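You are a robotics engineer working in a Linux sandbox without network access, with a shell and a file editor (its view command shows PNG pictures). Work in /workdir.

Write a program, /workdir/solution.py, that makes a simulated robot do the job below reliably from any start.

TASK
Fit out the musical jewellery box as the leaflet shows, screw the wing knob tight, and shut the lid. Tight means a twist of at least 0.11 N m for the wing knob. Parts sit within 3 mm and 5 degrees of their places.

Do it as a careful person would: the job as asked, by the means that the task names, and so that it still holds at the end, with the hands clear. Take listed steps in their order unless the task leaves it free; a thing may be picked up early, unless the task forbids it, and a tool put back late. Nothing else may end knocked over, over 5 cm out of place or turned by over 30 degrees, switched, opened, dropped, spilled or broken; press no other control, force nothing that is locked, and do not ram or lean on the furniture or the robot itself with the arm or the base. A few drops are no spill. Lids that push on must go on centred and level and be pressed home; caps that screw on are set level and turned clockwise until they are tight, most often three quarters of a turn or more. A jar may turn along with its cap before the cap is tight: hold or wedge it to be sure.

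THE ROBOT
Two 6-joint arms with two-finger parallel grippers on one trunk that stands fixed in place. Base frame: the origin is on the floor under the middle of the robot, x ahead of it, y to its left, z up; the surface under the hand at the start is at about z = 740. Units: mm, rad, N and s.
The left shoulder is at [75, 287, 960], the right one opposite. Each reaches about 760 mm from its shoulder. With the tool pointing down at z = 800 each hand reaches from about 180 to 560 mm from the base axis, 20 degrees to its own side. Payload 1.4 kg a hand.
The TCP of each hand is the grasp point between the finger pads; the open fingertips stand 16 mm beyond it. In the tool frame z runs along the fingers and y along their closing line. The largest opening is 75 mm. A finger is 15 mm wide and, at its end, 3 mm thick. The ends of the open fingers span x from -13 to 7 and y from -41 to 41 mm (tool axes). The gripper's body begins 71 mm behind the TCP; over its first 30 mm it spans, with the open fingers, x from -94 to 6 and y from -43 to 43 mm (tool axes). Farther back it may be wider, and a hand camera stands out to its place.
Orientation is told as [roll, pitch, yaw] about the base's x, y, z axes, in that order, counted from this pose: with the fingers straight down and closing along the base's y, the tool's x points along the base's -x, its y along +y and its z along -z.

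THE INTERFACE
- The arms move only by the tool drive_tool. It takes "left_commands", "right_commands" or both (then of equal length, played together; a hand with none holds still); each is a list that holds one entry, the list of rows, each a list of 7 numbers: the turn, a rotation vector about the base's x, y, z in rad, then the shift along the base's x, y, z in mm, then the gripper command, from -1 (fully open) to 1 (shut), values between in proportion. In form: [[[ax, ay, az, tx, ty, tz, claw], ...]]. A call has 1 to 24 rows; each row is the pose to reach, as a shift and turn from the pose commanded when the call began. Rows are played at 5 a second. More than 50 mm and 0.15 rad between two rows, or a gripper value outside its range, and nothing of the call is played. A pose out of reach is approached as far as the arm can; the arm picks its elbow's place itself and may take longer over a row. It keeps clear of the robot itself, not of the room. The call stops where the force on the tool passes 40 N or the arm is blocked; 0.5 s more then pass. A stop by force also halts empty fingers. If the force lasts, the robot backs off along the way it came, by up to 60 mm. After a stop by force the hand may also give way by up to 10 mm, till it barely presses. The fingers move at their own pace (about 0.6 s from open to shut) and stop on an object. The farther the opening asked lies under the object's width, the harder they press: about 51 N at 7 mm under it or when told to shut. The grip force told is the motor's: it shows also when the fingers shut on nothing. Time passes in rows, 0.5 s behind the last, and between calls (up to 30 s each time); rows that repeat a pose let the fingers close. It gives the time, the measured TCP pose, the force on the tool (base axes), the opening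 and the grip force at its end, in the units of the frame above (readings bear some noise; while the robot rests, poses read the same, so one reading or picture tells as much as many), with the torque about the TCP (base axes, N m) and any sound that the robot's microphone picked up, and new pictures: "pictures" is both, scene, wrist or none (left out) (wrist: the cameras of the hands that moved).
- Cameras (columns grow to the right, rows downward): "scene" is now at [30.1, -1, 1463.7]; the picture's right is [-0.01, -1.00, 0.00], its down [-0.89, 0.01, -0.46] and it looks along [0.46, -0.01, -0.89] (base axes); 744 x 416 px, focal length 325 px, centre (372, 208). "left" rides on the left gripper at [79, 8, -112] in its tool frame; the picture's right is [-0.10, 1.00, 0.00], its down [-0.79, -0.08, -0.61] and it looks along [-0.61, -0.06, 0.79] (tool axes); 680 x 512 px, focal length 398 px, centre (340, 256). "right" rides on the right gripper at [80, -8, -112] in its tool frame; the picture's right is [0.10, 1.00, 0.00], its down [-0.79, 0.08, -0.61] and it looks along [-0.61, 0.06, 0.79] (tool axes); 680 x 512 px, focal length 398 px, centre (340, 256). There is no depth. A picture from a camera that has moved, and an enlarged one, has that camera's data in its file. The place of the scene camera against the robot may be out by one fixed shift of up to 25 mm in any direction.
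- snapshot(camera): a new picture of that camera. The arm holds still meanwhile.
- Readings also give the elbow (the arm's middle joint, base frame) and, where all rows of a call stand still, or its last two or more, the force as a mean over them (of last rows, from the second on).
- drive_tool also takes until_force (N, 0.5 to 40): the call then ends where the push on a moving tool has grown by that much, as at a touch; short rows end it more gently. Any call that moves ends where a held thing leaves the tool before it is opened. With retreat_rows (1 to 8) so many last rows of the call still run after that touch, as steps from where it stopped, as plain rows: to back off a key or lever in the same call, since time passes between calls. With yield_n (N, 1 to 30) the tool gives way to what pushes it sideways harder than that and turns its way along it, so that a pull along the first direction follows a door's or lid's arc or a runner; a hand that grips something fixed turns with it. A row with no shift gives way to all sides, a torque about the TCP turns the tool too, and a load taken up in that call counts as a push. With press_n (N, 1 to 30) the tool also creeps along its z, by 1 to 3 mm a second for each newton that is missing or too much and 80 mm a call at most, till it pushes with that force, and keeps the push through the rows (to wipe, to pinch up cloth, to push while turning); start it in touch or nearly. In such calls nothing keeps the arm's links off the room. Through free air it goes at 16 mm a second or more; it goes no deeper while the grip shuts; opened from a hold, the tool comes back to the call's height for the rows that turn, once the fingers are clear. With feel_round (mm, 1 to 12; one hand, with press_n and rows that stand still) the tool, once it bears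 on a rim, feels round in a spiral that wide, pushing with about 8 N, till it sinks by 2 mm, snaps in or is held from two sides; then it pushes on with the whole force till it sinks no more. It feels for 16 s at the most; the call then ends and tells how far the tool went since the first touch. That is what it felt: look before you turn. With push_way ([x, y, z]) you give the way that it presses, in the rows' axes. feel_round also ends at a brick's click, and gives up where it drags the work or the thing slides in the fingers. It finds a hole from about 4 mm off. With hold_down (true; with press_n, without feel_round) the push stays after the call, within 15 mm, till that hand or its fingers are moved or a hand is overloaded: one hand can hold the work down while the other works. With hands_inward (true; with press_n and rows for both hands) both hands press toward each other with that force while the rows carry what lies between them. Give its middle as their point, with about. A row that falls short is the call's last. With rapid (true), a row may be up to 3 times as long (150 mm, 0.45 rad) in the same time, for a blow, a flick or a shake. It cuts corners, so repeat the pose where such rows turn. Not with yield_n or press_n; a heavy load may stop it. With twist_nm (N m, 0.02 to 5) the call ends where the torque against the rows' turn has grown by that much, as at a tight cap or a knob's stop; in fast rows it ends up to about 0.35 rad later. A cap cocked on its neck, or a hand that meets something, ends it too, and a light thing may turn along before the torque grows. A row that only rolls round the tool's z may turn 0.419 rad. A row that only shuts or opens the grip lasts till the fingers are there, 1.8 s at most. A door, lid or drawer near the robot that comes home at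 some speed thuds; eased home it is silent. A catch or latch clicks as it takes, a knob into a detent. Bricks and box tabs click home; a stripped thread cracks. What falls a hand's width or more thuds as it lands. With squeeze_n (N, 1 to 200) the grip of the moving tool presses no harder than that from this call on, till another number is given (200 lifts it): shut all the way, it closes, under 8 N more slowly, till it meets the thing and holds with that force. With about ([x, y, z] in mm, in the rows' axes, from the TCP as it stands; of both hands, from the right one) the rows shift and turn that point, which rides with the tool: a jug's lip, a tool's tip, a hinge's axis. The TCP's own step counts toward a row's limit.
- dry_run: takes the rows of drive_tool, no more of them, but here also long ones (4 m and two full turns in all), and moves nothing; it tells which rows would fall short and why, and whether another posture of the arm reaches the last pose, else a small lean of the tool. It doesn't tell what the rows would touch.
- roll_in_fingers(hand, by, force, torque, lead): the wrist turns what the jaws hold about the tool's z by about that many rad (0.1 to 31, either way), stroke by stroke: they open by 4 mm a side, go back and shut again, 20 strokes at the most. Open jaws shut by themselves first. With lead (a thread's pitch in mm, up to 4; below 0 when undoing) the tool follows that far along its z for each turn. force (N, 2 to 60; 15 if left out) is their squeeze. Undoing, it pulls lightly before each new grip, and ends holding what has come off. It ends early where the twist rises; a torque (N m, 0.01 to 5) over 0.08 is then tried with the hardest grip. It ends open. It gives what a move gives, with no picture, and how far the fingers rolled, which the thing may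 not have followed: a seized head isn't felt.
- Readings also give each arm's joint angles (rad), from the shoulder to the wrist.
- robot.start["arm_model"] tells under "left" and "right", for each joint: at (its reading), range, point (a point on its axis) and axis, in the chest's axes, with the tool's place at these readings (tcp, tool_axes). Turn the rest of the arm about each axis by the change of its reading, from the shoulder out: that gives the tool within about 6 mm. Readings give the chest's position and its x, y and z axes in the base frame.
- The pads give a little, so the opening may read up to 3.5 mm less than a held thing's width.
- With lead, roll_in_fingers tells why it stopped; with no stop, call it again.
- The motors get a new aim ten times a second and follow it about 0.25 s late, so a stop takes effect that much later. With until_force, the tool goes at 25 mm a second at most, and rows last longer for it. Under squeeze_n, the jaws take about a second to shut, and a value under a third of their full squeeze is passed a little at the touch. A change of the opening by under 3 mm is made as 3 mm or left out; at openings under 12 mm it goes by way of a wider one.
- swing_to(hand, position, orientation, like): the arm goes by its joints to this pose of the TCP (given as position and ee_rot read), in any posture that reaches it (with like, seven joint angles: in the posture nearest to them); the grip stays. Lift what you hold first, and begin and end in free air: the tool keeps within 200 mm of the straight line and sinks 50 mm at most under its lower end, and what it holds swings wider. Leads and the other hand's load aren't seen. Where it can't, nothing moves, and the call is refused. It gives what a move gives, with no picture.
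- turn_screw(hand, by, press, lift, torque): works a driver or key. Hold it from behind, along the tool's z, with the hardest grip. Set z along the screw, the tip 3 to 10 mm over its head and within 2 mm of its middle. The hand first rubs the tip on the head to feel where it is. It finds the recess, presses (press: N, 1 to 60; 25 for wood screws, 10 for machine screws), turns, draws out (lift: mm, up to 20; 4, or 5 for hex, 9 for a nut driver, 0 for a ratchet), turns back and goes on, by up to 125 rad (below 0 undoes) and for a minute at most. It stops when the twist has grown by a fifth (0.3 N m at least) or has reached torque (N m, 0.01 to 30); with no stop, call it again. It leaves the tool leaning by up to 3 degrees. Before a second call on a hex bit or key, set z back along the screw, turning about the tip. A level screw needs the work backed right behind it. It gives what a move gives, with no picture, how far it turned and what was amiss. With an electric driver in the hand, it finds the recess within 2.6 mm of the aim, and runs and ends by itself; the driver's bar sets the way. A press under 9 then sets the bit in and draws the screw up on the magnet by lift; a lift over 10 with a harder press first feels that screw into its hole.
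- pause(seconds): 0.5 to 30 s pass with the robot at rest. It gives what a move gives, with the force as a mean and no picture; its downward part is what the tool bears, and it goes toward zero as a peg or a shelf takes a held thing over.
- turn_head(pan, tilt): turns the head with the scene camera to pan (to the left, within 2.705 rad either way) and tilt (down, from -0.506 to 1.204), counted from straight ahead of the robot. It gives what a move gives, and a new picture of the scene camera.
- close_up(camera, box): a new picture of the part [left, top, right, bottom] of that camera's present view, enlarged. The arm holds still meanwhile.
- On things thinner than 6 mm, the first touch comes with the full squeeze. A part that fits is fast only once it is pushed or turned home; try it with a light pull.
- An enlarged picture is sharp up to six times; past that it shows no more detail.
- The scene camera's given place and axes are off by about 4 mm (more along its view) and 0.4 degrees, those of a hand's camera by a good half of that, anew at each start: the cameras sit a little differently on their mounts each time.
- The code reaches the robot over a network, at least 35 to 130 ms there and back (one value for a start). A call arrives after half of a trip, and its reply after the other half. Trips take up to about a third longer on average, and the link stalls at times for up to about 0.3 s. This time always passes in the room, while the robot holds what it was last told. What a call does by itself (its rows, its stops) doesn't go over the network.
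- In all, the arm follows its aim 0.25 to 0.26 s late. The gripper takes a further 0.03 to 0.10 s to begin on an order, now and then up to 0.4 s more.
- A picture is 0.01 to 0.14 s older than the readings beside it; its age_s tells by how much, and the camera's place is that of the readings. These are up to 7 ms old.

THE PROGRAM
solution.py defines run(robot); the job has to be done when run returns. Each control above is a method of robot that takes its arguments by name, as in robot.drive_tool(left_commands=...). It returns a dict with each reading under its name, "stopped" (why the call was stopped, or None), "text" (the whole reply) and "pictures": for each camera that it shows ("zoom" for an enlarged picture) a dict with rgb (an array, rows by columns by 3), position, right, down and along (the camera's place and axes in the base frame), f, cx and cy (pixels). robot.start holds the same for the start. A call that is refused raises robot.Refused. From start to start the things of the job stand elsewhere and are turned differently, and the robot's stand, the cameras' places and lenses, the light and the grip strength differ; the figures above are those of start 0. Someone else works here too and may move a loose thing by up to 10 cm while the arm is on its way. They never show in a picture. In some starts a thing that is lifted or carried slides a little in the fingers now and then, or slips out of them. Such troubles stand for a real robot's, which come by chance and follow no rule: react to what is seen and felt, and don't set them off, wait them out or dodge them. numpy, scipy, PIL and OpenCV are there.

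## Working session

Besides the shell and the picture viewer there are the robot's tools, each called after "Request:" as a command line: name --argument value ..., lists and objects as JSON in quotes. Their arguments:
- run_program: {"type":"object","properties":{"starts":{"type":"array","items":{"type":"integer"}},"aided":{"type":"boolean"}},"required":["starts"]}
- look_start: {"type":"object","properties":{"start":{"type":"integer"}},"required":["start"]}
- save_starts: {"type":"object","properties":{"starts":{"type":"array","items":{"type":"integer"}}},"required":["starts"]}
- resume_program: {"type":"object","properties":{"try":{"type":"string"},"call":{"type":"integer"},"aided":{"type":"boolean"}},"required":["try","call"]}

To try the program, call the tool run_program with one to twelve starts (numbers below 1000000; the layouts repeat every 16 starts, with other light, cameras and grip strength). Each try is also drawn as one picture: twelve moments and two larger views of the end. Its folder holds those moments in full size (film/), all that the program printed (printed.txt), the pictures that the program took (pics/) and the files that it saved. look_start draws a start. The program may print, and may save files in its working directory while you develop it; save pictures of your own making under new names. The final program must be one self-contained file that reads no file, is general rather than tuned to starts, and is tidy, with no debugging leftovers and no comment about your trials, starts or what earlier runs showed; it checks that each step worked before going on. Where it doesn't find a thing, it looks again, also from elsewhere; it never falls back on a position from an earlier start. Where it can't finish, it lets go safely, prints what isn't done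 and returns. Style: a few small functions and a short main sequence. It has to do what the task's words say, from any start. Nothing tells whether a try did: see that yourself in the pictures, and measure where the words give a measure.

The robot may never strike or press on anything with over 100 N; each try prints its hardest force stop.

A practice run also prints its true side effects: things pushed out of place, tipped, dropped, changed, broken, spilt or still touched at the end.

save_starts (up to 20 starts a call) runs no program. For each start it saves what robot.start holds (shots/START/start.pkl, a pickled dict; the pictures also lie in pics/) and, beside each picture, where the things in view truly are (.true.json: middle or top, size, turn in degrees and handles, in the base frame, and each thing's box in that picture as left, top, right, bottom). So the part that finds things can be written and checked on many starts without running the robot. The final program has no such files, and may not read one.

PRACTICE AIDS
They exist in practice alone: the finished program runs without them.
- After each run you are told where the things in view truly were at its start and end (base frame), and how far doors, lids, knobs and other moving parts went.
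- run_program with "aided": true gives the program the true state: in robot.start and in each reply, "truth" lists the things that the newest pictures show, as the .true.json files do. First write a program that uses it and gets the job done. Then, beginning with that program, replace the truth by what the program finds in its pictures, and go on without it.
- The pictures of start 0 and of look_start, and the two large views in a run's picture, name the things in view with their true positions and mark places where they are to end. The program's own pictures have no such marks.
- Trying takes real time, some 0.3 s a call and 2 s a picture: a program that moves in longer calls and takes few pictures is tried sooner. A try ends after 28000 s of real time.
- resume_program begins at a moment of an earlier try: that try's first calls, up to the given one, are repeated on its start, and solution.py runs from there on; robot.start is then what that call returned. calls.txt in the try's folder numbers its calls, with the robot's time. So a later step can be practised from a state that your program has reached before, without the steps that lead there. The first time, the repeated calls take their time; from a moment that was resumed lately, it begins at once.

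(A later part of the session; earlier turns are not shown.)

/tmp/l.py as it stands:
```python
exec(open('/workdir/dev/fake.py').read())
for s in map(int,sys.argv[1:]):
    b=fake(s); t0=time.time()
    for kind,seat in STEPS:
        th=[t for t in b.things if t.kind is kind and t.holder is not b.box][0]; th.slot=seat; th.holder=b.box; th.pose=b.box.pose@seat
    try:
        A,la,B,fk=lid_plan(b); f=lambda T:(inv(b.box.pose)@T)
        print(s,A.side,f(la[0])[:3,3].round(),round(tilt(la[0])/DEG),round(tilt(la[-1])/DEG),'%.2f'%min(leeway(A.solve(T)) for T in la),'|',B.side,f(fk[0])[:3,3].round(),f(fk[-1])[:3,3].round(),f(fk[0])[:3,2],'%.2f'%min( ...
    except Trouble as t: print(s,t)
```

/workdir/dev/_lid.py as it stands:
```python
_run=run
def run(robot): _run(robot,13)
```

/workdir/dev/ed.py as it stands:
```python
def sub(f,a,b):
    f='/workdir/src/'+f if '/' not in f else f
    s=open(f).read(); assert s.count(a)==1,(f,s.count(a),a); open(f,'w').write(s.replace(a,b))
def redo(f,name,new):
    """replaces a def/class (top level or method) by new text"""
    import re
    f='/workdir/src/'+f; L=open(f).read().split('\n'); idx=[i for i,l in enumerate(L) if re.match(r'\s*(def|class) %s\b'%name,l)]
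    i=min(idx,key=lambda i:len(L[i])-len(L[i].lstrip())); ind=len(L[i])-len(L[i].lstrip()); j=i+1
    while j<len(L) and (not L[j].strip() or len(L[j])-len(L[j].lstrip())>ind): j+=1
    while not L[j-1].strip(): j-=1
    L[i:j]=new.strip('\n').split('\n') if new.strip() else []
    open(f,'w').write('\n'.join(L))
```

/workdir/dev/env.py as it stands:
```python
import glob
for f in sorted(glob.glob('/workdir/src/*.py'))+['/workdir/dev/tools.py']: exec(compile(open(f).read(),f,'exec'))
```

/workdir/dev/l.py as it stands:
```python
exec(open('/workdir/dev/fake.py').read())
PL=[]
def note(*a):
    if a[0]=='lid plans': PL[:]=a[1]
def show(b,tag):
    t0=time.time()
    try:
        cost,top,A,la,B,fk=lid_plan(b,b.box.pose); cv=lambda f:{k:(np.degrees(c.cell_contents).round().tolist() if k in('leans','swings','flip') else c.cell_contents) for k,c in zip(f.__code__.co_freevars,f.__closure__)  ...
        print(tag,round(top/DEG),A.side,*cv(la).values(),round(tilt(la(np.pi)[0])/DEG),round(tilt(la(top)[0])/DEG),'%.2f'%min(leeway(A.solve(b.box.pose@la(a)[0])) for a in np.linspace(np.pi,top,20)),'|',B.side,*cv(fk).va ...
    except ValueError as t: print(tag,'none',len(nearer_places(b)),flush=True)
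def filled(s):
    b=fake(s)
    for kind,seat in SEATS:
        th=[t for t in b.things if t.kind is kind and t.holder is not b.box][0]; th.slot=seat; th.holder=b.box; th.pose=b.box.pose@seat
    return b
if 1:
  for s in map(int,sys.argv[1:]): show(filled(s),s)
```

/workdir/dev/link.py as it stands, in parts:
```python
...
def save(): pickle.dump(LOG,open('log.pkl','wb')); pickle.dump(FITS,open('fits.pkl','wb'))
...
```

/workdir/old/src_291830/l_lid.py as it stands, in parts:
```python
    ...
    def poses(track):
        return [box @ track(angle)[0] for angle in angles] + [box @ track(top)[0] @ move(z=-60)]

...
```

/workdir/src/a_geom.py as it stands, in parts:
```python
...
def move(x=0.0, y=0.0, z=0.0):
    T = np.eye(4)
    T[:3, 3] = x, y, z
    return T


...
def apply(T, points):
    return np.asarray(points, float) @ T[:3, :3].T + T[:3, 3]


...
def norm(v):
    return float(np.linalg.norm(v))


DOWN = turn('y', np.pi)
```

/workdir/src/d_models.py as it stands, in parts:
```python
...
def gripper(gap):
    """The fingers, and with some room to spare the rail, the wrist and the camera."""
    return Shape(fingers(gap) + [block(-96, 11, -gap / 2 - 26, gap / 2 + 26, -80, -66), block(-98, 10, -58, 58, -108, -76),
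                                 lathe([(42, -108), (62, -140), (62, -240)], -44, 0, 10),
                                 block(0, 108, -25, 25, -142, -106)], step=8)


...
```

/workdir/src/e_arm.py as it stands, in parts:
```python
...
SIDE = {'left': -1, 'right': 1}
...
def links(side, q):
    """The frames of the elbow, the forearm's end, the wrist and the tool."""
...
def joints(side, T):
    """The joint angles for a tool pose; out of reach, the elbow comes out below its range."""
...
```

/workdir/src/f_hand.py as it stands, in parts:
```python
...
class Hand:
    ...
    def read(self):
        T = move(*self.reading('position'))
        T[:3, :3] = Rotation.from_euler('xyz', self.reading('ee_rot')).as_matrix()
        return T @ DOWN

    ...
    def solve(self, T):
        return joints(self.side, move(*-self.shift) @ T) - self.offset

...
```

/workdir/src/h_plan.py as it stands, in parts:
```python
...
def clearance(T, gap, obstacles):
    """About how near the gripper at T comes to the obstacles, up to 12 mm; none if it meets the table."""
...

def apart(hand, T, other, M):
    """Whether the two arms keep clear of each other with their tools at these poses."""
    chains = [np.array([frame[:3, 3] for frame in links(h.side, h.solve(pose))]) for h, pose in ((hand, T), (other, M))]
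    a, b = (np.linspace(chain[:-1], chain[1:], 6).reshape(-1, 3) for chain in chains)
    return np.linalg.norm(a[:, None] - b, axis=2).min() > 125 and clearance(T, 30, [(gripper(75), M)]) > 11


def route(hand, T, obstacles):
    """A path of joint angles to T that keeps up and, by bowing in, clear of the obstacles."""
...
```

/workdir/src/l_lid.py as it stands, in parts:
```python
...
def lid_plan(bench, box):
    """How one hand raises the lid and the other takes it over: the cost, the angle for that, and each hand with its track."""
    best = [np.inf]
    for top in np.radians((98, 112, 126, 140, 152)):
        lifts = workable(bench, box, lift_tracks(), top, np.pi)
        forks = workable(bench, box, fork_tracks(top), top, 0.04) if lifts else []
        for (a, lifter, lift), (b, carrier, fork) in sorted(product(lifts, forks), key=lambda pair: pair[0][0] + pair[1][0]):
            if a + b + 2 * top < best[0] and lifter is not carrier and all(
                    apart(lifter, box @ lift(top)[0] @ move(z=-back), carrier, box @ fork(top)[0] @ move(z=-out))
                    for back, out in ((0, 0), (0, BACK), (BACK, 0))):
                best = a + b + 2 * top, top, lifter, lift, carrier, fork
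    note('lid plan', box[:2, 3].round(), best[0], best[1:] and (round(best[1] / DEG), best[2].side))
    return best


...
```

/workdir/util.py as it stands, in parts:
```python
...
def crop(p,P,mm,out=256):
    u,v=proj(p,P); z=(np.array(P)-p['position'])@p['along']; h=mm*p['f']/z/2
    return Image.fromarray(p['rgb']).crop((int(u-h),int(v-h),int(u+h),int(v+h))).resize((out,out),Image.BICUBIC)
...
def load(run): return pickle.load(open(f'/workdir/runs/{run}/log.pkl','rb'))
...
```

```bash
cd /workdir && python3 - <<'E'
exec(open('/workdir/dev/ed.py').read())
redo('h_plan.py','apart','''
def apart(hand, T, other, M):
    """Whether the two arms keep clear of each other with their tools at these poses."""
    chains = [np.array([*(frame[:3, 3] for frame in links(h.side, h.solve(pose))[:3]), apply(pose, (-44, 0, -120))])
              for h, pose in ((hand, T), (other, M))]
    a, b = (np.linspace(chain[:-1], chain[1:], 6).reshape(-1, 3) for chain in chains)
    return np.linalg.norm(a[:, None] - b, axis=2).min() > 125 and clearance(T, 30, [(gripper(75), M)]) > 8
''')
sub('l_lid.py',"(98, 112, 126, 140, 152)","(98, 112, 126, 140, 152, 162)")
E
./build.sh dev/_lid.py; (python3 dev/l.py 6 4 0 > /tmp/l1 & python3 dev/l.py 11 15 7 > /tmp/l2; wait); cat /tmp/l1 /tmp/l2 | sed 's/np.float64//g'
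```

```text
6 162 left 0.0 (108.5, -55) 30 48 0.21 | right 0.0 [-24.0, 42.0] (96, -118.5) [55.0, 55.0] 0.31 9.7 29s
4 none 5
0 140 right 0.0 (108.5, -115) 30 70 0.19 | left 180.0 [-38.0, 28.0] (-96, -118.5) [85.0, 55.0] 0.19 9.8 8s
11 none 4
15 none 4
7 140 left 0.0 (-108.5, -115) 30 70 0.27 | right 0.0 [-38.0, 28.0] (96, -118.5) [85.0, 55.0] 0.14 10.0 12s
```

Request:
run_program --starts '[6,4,0,8]' --aided true

```text
start 6: the program ran to its end; ended at 149 s after 81 calls; force stops 0; side effects: music lid is still touched; picture: runs/038_start6/film.png
truly, at the start (base frame, mm): jewellery box middle [507.0, -33.0, 757.0], turned -174.0 degrees; long divider middle [353.0, 208.0, 761.0], turned -13.0 degrees; short divider middle [342.0, 164.0, 761.0], turned -13.0 degrees; short divider middle [332.0, 120.0, 761.0], turned -13.0 degrees; music movement middle [305.0, -313.0, 757.0], turned 11.0 degrees; movement cover middle [510.0, 317.0, 756.0], turned 24.0 degrees; ring roll middle [285.0, -143.0, 757.0], turned -17.0 degrees; ring roll middle [386.0, -300.0, 757.0], turned 93.0 degrees; ring roll middle [331.0, -140.0, 757.0], turned -2.0 degrees; watch pillow middle [492.0, -400.0, 757.0], turned 156.0 degrees; watch pillow middle [588.0, -303.0, 757.0], turned 175.0 degrees; earring pad middle [392.0, -381.0, 755.0], turned 10.0 degrees; wing knob middle [427.0, 368.0, 746.0], turned -83.0 degrees; divider rack middle [342.0, 164.0, 748.0], turned -103.0 degrees; jewellery box glass lid middle [520.0, -167.0, 753.0], turned to 180.0 degrees (shut 0.0, open 180.0); parts rest middle [533.0, 327.0, 747.0], turned 24.0 degrees
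truly, at the end (base frame, mm): jewellery box middle [510.0, -33.0, 760.0], turned -174.0 degrees; long divider middle [353.0, 208.0, 761.0], turned -13.0 degrees; short divider middle [342.0, 164.0, 761.0], turned -13.0 degrees; short divider middle [332.0, 120.0, 761.0], turned -13.0 degrees; music movement middle [305.0, -313.0, 757.0], turned 11.0 degrees; movement cover middle [510.0, 317.0, 756.0], turned 24.0 degrees; ring roll middle [285.0, -143.0, 757.0], turned -17.0 degrees; ring roll middle [386.0, -300.0, 757.0], turned 93.0 degrees; ring roll middle [331.0, -140.0, 757.0], turned -2.0 degrees; watch pillow middle [588.0, -303.0, 757.0], turned 175.0 degrees; earring pad middle [392.0, -381.0, 755.0], turned 10.0 degrees; wing knob middle [427.0, 368.0, 746.0], turned -83.0 degrees; jewellery box glass lid middle [524.0, -169.0, 792.0], turned to 152.7 degrees (shut 0.0, open 180.0); leaflet middle [764.0, 50.0, 873.0], turned -87.0 degrees; divider rack middle [342.0, 164.0, 748.0], turned -103.0 degrees
truly, parts that move: jewellery box glass lid turns from 0 (shut) to 180 (open) degrees: 180 at the start, 152.7 to 180 on the way, 152.7 at the end
a move was cut short: row 1 (row 1: the arm would meet the other arm; short by 11.0 mm and 0.017 rad)
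a move was cut short: row 1 (row 1: the arm would meet the other arm; short by 11.0 mm and 0.017 rad)
a move was cut short: row 1 (row 1: the arm would meet the other arm; short by 11.0 mm and 0.017 rad)
a move was cut short: row 1 (row 1: the arm would meet the other arm; short by 11.0 mm and 0.017 rad)
a move was cut short: row 1 (row 1: the arm would meet the other arm; short by 11.0 mm and 0.017 rad)
a move was cut short: row 1 (row 1: the arm would meet the other arm; short by 11.0 mm and 0.017 rad)
a move was cut short: row 1 (row 1: the arm would meet the other arm; short by 11.0 mm and 0.017 rad)
a move was cut short: row 1 (row 1: the arm would meet the other arm; short by 12.0 mm and 0.017 rad)
a move was cut short: row 1 (row 1: the arm would meet the other arm; short by 11.0 mm and 0.017 rad)
a move was cut short: row 1 (row 1: the arm would meet the other arm; short by 12.0 mm and 0.017 rad)
a move was cut short: row 1 (row 1: the arm would meet the other arm; short by 11.0 mm and 0.017 rad)
a move was cut short: row 1 (row 1: the arm would meet the other arm; short by 11.0 mm and 0.017 rad)
left: ['shut the lid', 'put the box back']

start 4: the program ran to its end; ended at 149 s after 44 calls; force stops 0; side effects: none; picture: runs/038_start4/film.png
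truly, at the start (base frame, mm): jewellery box middle [521.0, 61.0, 757.0], turned -85.0 degrees; long divider middle [572.0, 331.0, 761.0], turned -4.0 degrees; short divider middle [569.0, 286.0, 761.0], turned -4.0 degrees; short divider middle [566.0, 241.0, 761.0], turned -4.0 degrees; music movement middle [503.0, -305.0, 757.0], turned -170.0 degrees; movement cover middle [533.0, 409.0, 756.0], turned -4.0 degrees; ring roll middle [384.0, -4.0, 757.0], turned -43.0 degrees; ring roll middle [482.0, -109.0, 757.0], turned 151.0 degrees; ring roll middle [373.0, -330.0, 757.0], turned -134.0 degrees; watch pillow middle [581.0, -210.0, 757.0], turned -168.0 degrees; watch pillow middle [571.0, -132.0, 757.0], turned -10.0 degrees; earring pad middle [779.0, -351.0, 755.0], turned -32.0 degrees; wing knob middle [339.0, 199.0, 746.0], turned -142.0 degrees; divider rack middle [569.0, 286.0, 748.0], turned -94.0 degrees; parts rest middle [558.0, 407.0, 747.0], turned -4.0 degrees
truly, at the end (base frame, mm): jewellery box middle [521.0, 61.0, 757.0], turned -85.0 degrees; long divider middle [572.0, 331.0, 761.0], turned -4.0 degrees; short divider middle [569.0, 286.0, 761.0], turned -4.0 degrees; short divider middle [566.0, 241.0, 761.0], turned -4.0 degrees; music movement middle [503.0, -305.0, 757.0], turned -170.0 degrees; movement cover middle [533.0, 409.0, 756.0], turned -4.0 degrees; ring roll middle [384.0, -4.0, 757.0], turned -43.0 degrees; ring roll middle [482.0, -109.0, 757.0], turned 151.0 degrees; ring roll middle [373.0, -330.0, 757.0], turned -134.0 degrees; watch pillow middle [581.0, -210.0, 757.0], turned -168.0 degrees; watch pillow middle [571.0, -132.0, 757.0], turned -10.0 degrees; earring pad middle [779.0, -351.0, 755.0],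 turned -32.0 degrees; wing knob middle [339.0, 199.0, 746.0], turned -142.0 degrees; card drawer middle [488.0, 604.0, 755.0], turned -87.0 degrees; card drawer middle [488.0, 715.0, 755.0], turned -94.0 degrees; parts rest middle [558.0, 407.0, 747.0], turned -4.0 degrees
truly, parts that move: jewellery box glass lid turns from 0 (shut) to 180 (open) degrees: 180 at the start, 180 to 180 on the way, 180 at the end
no hands can shut the lid
no hands can shut the lid
no hands can shut the lid
no hands can shut the lid
no hands can shut the lid
no hands can shut the lid
left: ['shut the lid', 'put the box back']

start 0: the program ran to its end; ended at 196 s after 114 calls; force stops 0; side effects: none; picture: runs/038_start0/film.png
truly, at the start (base frame, mm): jewellery box middle [440.0, -55.0, 757.0], turned -90.0 degrees; long divider middle [332.0, 202.0, 761.0], turned 15.0 degrees; short divider middle [344.0, 158.0, 761.0], turned 15.0 degrees; short divider middle [355.0, 115.0, 761.0], turned 15.0 degrees; music movement middle [434.0, -292.0, 757.0], turned 152.0 degrees; movement cover middle [355.0, 349.0, 756.0], turned -22.0 degrees; ring roll middle [604.0, -331.0, 757.0], turned -26.0 degrees; ring roll middle [295.0, -402.0, 757.0], turned -42.0 degrees; ring roll middle [615.0, -398.0, 757.0], turned -105.0 degrees; watch pillow middle [287.0, -101.0, 757.0], turned -46.0 degrees; watch pillow middle [425.0, -212.0, 757.0], turned 14.0 degrees; earring pad middle [579.0, -244.0, 755.0], turned -44.0 degrees; divider rack middle [344.0, 158.0, 748.0], turned -75.0 degrees; jewellery box glass lid middle [575.0, -55.0, 753.0], turned to 180.0 degrees (shut 0.0, open 180.0); parts rest middle [378.0, 339.0, 747.0], turned -22.0 degrees
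truly, at the end (base frame, mm): jewellery box middle [439.0, -58.0, 757.0], turned -90.0 degrees; long divider middle [332.0, 202.0, 761.0], turned 15.0 degrees; short divider middle [344.0, 158.0, 761.0], turned 15.0 degrees; short divider middle [355.0, 115.0, 761.0], turned 15.0 degrees; music movement middle [434.0, -292.0, 757.0], turned 152.0 degrees; movement cover middle [355.0, 349.0, 756.0], turned -22.0 degrees; ring roll middle [604.0, -331.0, 757.0], turned -26.0 degrees; ring roll middle [295.0, -402.0, 757.0], turned -42.0 degrees; ring roll middle [615.0, -398.0, 757.0], turned -105.0 degrees; watch pillow middle [287.0, -101.0, 757.0], turned -46.0 degrees; watch pillow middle [425.0, -212.0, 757.0], turned 14.0 degrees; earring pad middle [579.0, -244.0, 755.0], turned -44.0 degrees; wing knob middle [509.0, 225.0, 746.0], turned 23.0 degrees; card drawer middle [388.0, 504.0, 755.0], turned -87.0 degrees; card drawer middle [388.0, 615.0, 755.0], turned -94.0 degrees; parts rest middle [378.0, 339.0, 747.0], turned -22.0 degrees
truly, parts that move: jewellery box glass lid turns from 0 (shut) to 180 (open) degrees: 180 at the start, -0 to 180 on the way, -0 at the end
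left: []

start 8: the program ran to its end; ended at 196 s after 98 calls; force stops 0; side effects: none; picture: runs/038_start8/film.png
truly, at the start (base frame, mm): jewellery box middle [273.0, -66.0, 757.0], turned -70.0 degrees; long divider middle [348.0, 232.0, 761.0], turned -7.0 degrees; short divider middle [343.0, 187.0, 761.0], turned -7.0 degrees; short divider middle [337.0, 142.0, 761.0], turned -7.0 degrees; music movement middle [205.0, -253.0, 757.0], turned 28.0 degrees; movement cover middle [289.0, 324.0, 756.0], turned 6.0 degrees; ring roll middle [498.0, 77.0, 757.0], turned -176.0 degrees; ring roll middle [431.0, -335.0, 757.0], turned -79.0 degrees; ring roll middle [345.0, -269.0, 757.0], turned -59.0 degrees; watch pillow middle [450.0, -223.0, 757.0], turned -45.0 degrees; watch pillow middle [516.0, -389.0, 757.0], turned 9.0 degrees; earring pad middle [198.0, -435.0, 755.0], turned -61.0 degrees; wing knob middle [197.0, 132.0, 746.0], turned 12.0 degrees; divider rack middle [343.0, 187.0, 748.0], turned -97.0 degrees; jewellery box glass lid middle [399.0, -21.0, 753.0], turned to 180.0 degrees (shut 0.0, open 180.0); parts rest middle [314.0, 326.0, 747.0], turned 6.0 degrees
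truly, at the end (base frame, mm): jewellery box middle [272.0, -65.0, 757.0], turned -70.0 degrees; long divider middle [348.0, 232.0, 761.0], turned -7.0 degrees; short divider middle [343.0, 187.0, 761.0], turned -7.0 degrees; short divider middle [337.0, 142.0, 761.0], turned -7.0 degrees; music movement middle [205.0, -253.0, 757.0], turned 28.0 degrees; movement cover middle [289.0, 324.0, 756.0], turned 6.0 degrees; ring roll middle [498.0, 77.0, 757.0], turned -176.0 degrees; ring roll middle [431.0, -335.0, 757.0], turned -79.0 degrees; ring roll middle [345.0, -269.0, 757.0], turned -59.0 degrees; watch pillow middle [450.0, -223.0, 757.0], turned -45.0 degrees; watch pillow middle [516.0, -389.0, 757.0], turned 9.0 degrees; earring pad middle [198.0, -435.0, 755.0], turned -61.0 degrees; wing knob middle [197.0, 132.0, 746.0], turned 12.0 degrees; card drawer middle [288.0, 504.0, 755.0], turned -87.0 degrees; card drawer middle [288.0, 615.0, 755.0], turned -94.0 degrees; parts rest middle [314.0, 326.0, 747.0], turned 6.0 degrees
truly, parts that move: jewellery box glass lid turns from 0 (shut) to 180 (open) degrees: 180 at the start, -0 to 180 on the way, -0 at the end
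left: []
```

```bash
cd /workdir; for s in 6 4 0 8; do echo == $s; grep -v -e CHECK -e learn -e survey runs/038_start$s/notes.txt | cut -c1-140 | head -42; done
```

```text
== 6
0 0s STEP shut the lid
30 58s head lid 0.76 180.00 [-0.0 0.0 0.0 0.1 -0.2 -0.0]
30 58s lid plan [520. -26.] 10.26 (152, 'right')
34 95s sight box 0.69 [2.5 -1.5 -1.4 -0.0 0.0 -0.1]
36 98s sight box 0.70 [0.4 0.3 0.1 0.1 0.0 0.0]
50 115s lid grip 6.80 37.10
52 117s TRUTH lid [153.7] [([510.0, -33.0, 761.0], -174.0)]
54 119s head lid 0.69 152.00 [0.1 1.2 3.3 -0.1 -0.5 0.4]
58 140s TROUBLE a move was cut short: row 1 (row 1: the arm would meet the other arm; short by 11.0 mm and 0.017 rad)
59 140s TRUTH lid [152.8] [([510.0, -33.0, 760.0], -174.0)]
60 140s TROUBLE a move was cut short: row 1 (row 1: the arm would meet the other arm; short by 11.0 mm and 0.017 rad)
61 140s TRUTH lid [152.8] [([510.0, -33.0, 760.0], -174.0)]
62 141s TROUBLE a move was cut short: row 1 (row 1: the arm would meet the other arm; short by 11.0 mm and 0.017 rad)
63 141s TRUTH lid [152.8] [([510.0, -33.0, 760.0], -174.0)]
64 142s TROUBLE a move was cut short: row 1 (row 1: the arm would meet the other arm; short by 11.0 mm and 0.017 rad)
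65 142s TRUTH lid [152.8] [([510.0, -33.0, 760.0], -174.0)]
66 143s TROUBLE a move was cut short: row 1 (row 1: the arm would meet the other arm; short by 11.0 mm and 0.017 rad)
67 143s TRUTH lid [152.8] [([510.0, -33.0, 760.0], -174.0)]
68 144s TROUBLE a move was cut short: row 1 (row 1: the arm would meet the other arm; short by 11.0 mm and 0.017 rad)
69 144s TRUTH lid [152.8] [([510.0, -33.0, 760.0], -174.0)]
70 145s TROUBLE a move was cut short: row 1 (row 1: the arm would meet the other arm; short by 11.0 mm and 0.017 rad)
71 145s TRUTH lid [152.7] [([510.0, -33.0, 760.0], -174.0)]
72 146s TROUBLE a move was cut short: row 1 (row 1: the arm would meet the other arm; short by 12.0 mm and 0.017 rad)
73 146s TRUTH lid [152.7] [([510.0, -33.0, 760.0], -174.0)]
74 147s TROUBLE a move was cut short: row 1 (row 1: the arm would meet the other arm; short by 11.0 mm and 0.017 rad)
75 147s TRUTH lid [152.7] [([510.0, -33.0, 760.0], -174.0)]
76 148s TROUBLE a move was cut short: row 1 (row 1: the arm would meet the other arm; short by 12.0 mm and 0.017 rad)
77 148s TRUTH lid [152.7] [([510.0, -33.0, 760.0], -174.0)]
78 148s TROUBLE a move was cut short: row 1 (row 1: the arm would meet the other arm; short by 11.0 mm and 0.017 rad)
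79 148s TRUTH lid [152.7] [([510.0, -33.0, 760.0], -174.0)]
80 149s TROUBLE a move was cut short: row 1 (row 1: the arm would meet the other arm; short by 11.0 mm and 0.017 rad)
81 149s TRUTH lid [152.7] [([510.0, -33.0, 760.0], -174.0)]
== 4
0 0s STEP shut the lid
28 57s head lid 0.75 180.00 [0.5 0.1 -0.4 -0.1 0.2 -0.0]
28 57s lid plan [514.  61.] inf []
28 57s lid plan [486.  59.] inf []
28 57s TROUBLE no hands can shut the lid
29 57s TRUTH lid [] [([521.0, 61.0, 757.0], -85.0)]
31 73s head lid 0.75 180.00 [-0.1 -0.0 -0.4 -0.1 0.2 0.0]
31 73s lid plan [514.  61.] inf []
31 73s lid plan [486.  59.] inf []
31 73s TROUBLE no hands can shut the lid
32 73s TRUTH lid [] [([521.0, 61.0, 757.0], -85.0)]
34 90s head lid 0.75 180.00 [0.0 0.0 -0.5 -0.1 0.2 -0.0]
34 90s lid plan [514.  61.] inf []
34 90s lid plan [486.  59.] inf []
34 90s TROUBLE no hands can shut the lid
35 90s TRUTH lid [] [([521.0, 61.0, 757.0], -85.0)]
37 105s head lid 0.75 180.00 [-0.0 -0.0 -0.4 -0.1 0.2 -0.0]
37 105s lid plan [514.  61.] inf []
37 105s lid plan [486.  59.] inf []
37 105s TROUBLE no hands can shut the lid
38 105s TRUTH lid [] [([521.0, 61.0, 757.0], -85.0)]
40 120s head lid 0.75 180.00 [0.0 0.0 -0.4 -0.1 0.2 -0.0]
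40 120s lid plan [514.  61.] inf []
40 120s lid plan [486.  59.] inf []
40 120s TROUBLE no hands can shut the lid
41 120s TRUTH lid [] [([521.0, 61.0, 757.0], -85.0)]
43 135s head lid 0.75 180.00 [-0.0 -0.0 -0.4 -0.1 0.2 0.0]
43 135s lid plan [514.  61.] inf []
43 135s lid plan [486.  59.] inf []
43 135s TROUBLE no hands can shut the lid
44 135s TRUTH lid [] [([521.0, 61.0, 757.0], -85.0)]
== 0
0 0s STEP shut the lid
29 56s head lid 0.78 180.00 [0.1 -0.0 -0.1 0.2 -0.1 -0.0]
29 56s lid plan [445. -40.] 9.62 (140, 'right')
33 79s sight box 0.67 [3.3 -1.3 -0.7 0.2 0.0 0.1]
35 82s sight box 0.68 [-0.6 1.2 0.2 -0.2 -0.1 -0.3]
44 94s lid grip 6.90 30.90
46 97s TRUTH lid [141.3] [([440.0, -56.0, 757.0], -91.0)]
48 99s head lid 0.81 141.00 [-2.4 -0.8 0.0 0.1 0.0 -0.6]
52 114s lid 0.63 141.00 [4.6 -4.2 0.0 -0.2 -0.4 -0.4]
62 125s TRUTH lid [140.6] [([440.0, -56.0, 758.0], -91.0)]
87 159s lid 0.52 46.00 [-0.4 0.3 4.9 0.6 0.0 0.5]
88 159s TRUTH lid [50.2] [([439.0, -58.0, 757.0], -90.0)]
103 177s TRUTH lid [15.7] [([439.0, -58.0, 757.0], -90.0)]
105 180s TRUTH lid [12.8] [([439.0, -58.0, 757.0], -90.0)]
107 182s TRUTH lid [8.4] [([439.0, -58.0, 757.0], -90.0)]
109 184s TRUTH lid [3.9] [([439.0, -58.0, 757.0], -90.0)]
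114 195s head lid 0.83 0.00 [-1.5 -1.5 -1.3 0.1 -0.1 0.4]
114 195s STEP put the box back
== 8
0 0s STEP shut the lid
30 63s head lid 0.72 180.00 [0.2 0.1 -0.3 -0.3 -0.1 0.0]
30 63s lid plan [288. -67.] 8.60 (112, 'left')
35 102s sight box 0.60 [0.4 -2.0 -2.5 0.4 0.1 0.3]
37 104s sight box 0.56 [-1.5 -0.6 -0.0 0.1 -0.1 -0.2]
42 112s lid grip 6.70 48.90
44 117s TRUTH lid [111.7] [([272.0, -66.0, 758.0], -70.0)]
46 118s head lid 0.79 111.00 [1.0 2.5 0.4 -0.1 -0.0 0.2]
50 132s lid 0.66 111.00 [-6.3 -2.1 -4.9 -0.6 1.5 0.2]
54 138s TRUTH lid [111.1] [([272.0, -66.0, 757.0], -70.0)]
76 169s lid 0.73 49.00 [-3.2 -1.8 2.5 -0.3 -0.3 0.2]
77 169s TRUTH lid [48.8] [([272.0, -66.0, 757.0], -70.0)]
88 182s TRUTH lid [12.1] [([272.0, -65.0, 757.0], -70.0)]
90 184s TRUTH lid [9.1] [([272.0, -65.0, 757.0], -70.0)]
92 186s TRUTH lid [5.8] [([272.0, -65.0, 757.0], -70.0)]
94 189s TRUTH lid [1.4] [([272.0, -65.0, 757.0], -70.0)]
98 196s head lid 0.68 0.00 [-0.6 1.5 -0.9 -0.0 -0.1 -0.3]
98 196s STEP put the box back
```

```bash
cd /workdir && cat > /tmp/t.py <<'E'
exec(open('/workdir/dev/env.py').read())
L=pickle.load(open('/workdir/runs/038_start6/log.pkl','rb'))
for i in (54,55,56,57,59):
    r=L[i]['r']
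    if 'left_position' not in r: continue
    P={}
    for s in SIDE:
        T=move(*r[s+'_position']); T[:3,:3]=Rotation.from_euler('xyz',r[s+'_ee_rot']).as_matrix(); T=T@DOWN; P[s]=T
        q=joints(s,T); print(i,s,T[:3,3].round(),T[:3,2].round(2),q.round(2),[f[:3,3].round() for f in links(s,q)[:3]],'cam',apply(T,(79,0,-112)).round())
    A,B=(apply(P[s],gripper(g).points) for s,g in (('left',75),('right',7))); d=np.linalg.norm(A[:,None]-B,axis=2); a,b=np.unravel_index(d.argmin(),d.shape)
    print('   ',d.min().round(),gripper(75).points[a].round(),gripper(7).points[b].round(),[r[k] for k in r if 'reach' in k], len(L[i]['kw'].get('left_commands',[[]])[0]))
E
python3 /tmp/t.py; grep -h "other arm" runs/*/printed.txt | sort | uniq -c | sort -rn | head -5; grep -l "other arm" runs/*/printed.txt
```

```text
54 left [169. 506. 977.] [ 0.27  0.32 -0.91] [-1.13 -0.38  2.15  0.94  1.47 -0.18] [array([  27.,  230., 1205.]), array([ 135.,  458., 1214.]), array([ 148.,  485., 1146.])] cam [  96.  413. 1046.]
54 right [ 617. -206.  838.] [ 0.54 -0.37 -0.76] [ 0.32  1.05  0.93  0.68  2.12 -0.05] [array([ 296., -221., 1091.]), array([ 532., -141., 1048.]), array([ 564., -130.,  983.])] cam [ 491. -191.  888.]
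    585.0 [ 11. -64. -76.] [ -29.   59. -240.] [] 1
55 left [494. 102. 912.] [ 0.76  0.01 -0.64] [ 0.62  0.39  1.87  0.12  2.04 -0.45] [array([ 159.,  229., 1204.]), array([ 343.,   96., 1094.]), array([ 385.,   67., 1041.])] cam [375. 162. 947.]
55 right [ 617. -206.  838.] [ 0.54 -0.37 -0.75] [ 0.33  1.05  0.92  0.68  2.13 -0.05] [array([ 297., -220., 1090.]), array([ 532., -141., 1048.]), array([ 564., -130.,  983.])] cam [ 491. -190.  888.]
    77.0 [-96. -44. -66.] [ -22.   57. -240.] [] 24
56 left [ 433. -142.  856.] [ 0.81 -0.25 -0.53] [ 1.07  0.87  1.43 -0.    2.2  -0.51] [array([ 166.,  106., 1131.]), array([ 273.,  -90., 1014.]), array([ 300., -139.,  965.])] cam [340. -44. 879.]
56 right [ 617. -206.  838.] [ 0.54 -0.37 -0.75] [ 0.33  1.05  0.93  0.68  2.13 -0.05] [array([ 296., -220., 1091.]), array([ 532., -141., 1048.]), array([ 564., -130.,  983.])] cam [ 491. -190.  888.]
    21.0 [-21.  38.  -5.] [  96.   25. -142.] ['row 7 (row 7: the arm would meet the other arm; short by 13.0 mm and 0.017 rad)'] 10
57 left [ 433. -141.  858.] [ 0.81 -0.25 -0.53] [ 1.07  0.87  1.43 -0.01  2.21 -0.51] [array([ 166.,  106., 1131.]), array([ 273.,  -90., 1014.]), array([ 299., -139.,  965.])] cam [340. -44. 880.]
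57 right [ 617. -206.  838.] [ 0.54 -0.37 -0.75] [ 0.33  1.05  0.93  0.68  2.13 -0.05] [array([ 296., -220., 1091.]), array([ 532., -141., 1048.]), array([ 564., -130.,  983.])] cam [ 491. -190.  888.]
    21.0 [-17.  38.   1.] [  89.   25. -142.] ['row 1 (row 1: the arm would meet the other arm; short by 11.0 mm and 0.017 rad)'] 9
59 left [ 433. -141.  858.] [ 0.81 -0.25 -0.53] [ 1.07  0.87  1.43 -0.01  2.21 -0.51] [array([ 166.,  106., 1131.]), array([ 273.,  -90., 1014.]), array([ 300., -139.,  966.])] cam [340. -44. 880.]
59 right [ 617. -206.  838.] [ 0.54 -0.37 -0.75] [ 0.33  1.05  0.93  0.68  2.13 -0.05] [array([ 296., -220., 1091.]), array([ 532., -141., 1048.]), array([ 564., -130.,  983.])] cam [ 491. -190.  888.]
    21.0 [-17.  38.   1.] [  89.   25. -142.] ['row 1 (row 1: the arm would meet the other arm; short by 11.0 mm and 0.017 rad)'] 9
     10 a move was cut short: row 1 (row 1: the arm would meet the other arm; short by 11.0 mm and 0.017 rad)
      2 a move was cut short: row 1 (row 1: the arm would meet the other arm; short by 12.0 mm and 0.017 rad)
runs/038_start6/printed.txt
```

```bash
cd /workdir && python3 -c "
from PIL import Image
im=Image.open('runs/038_start6/film.png'); im.crop((0,600,1280,1000)).save('/tmp/a.png')"
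```

```text
(no output)
```

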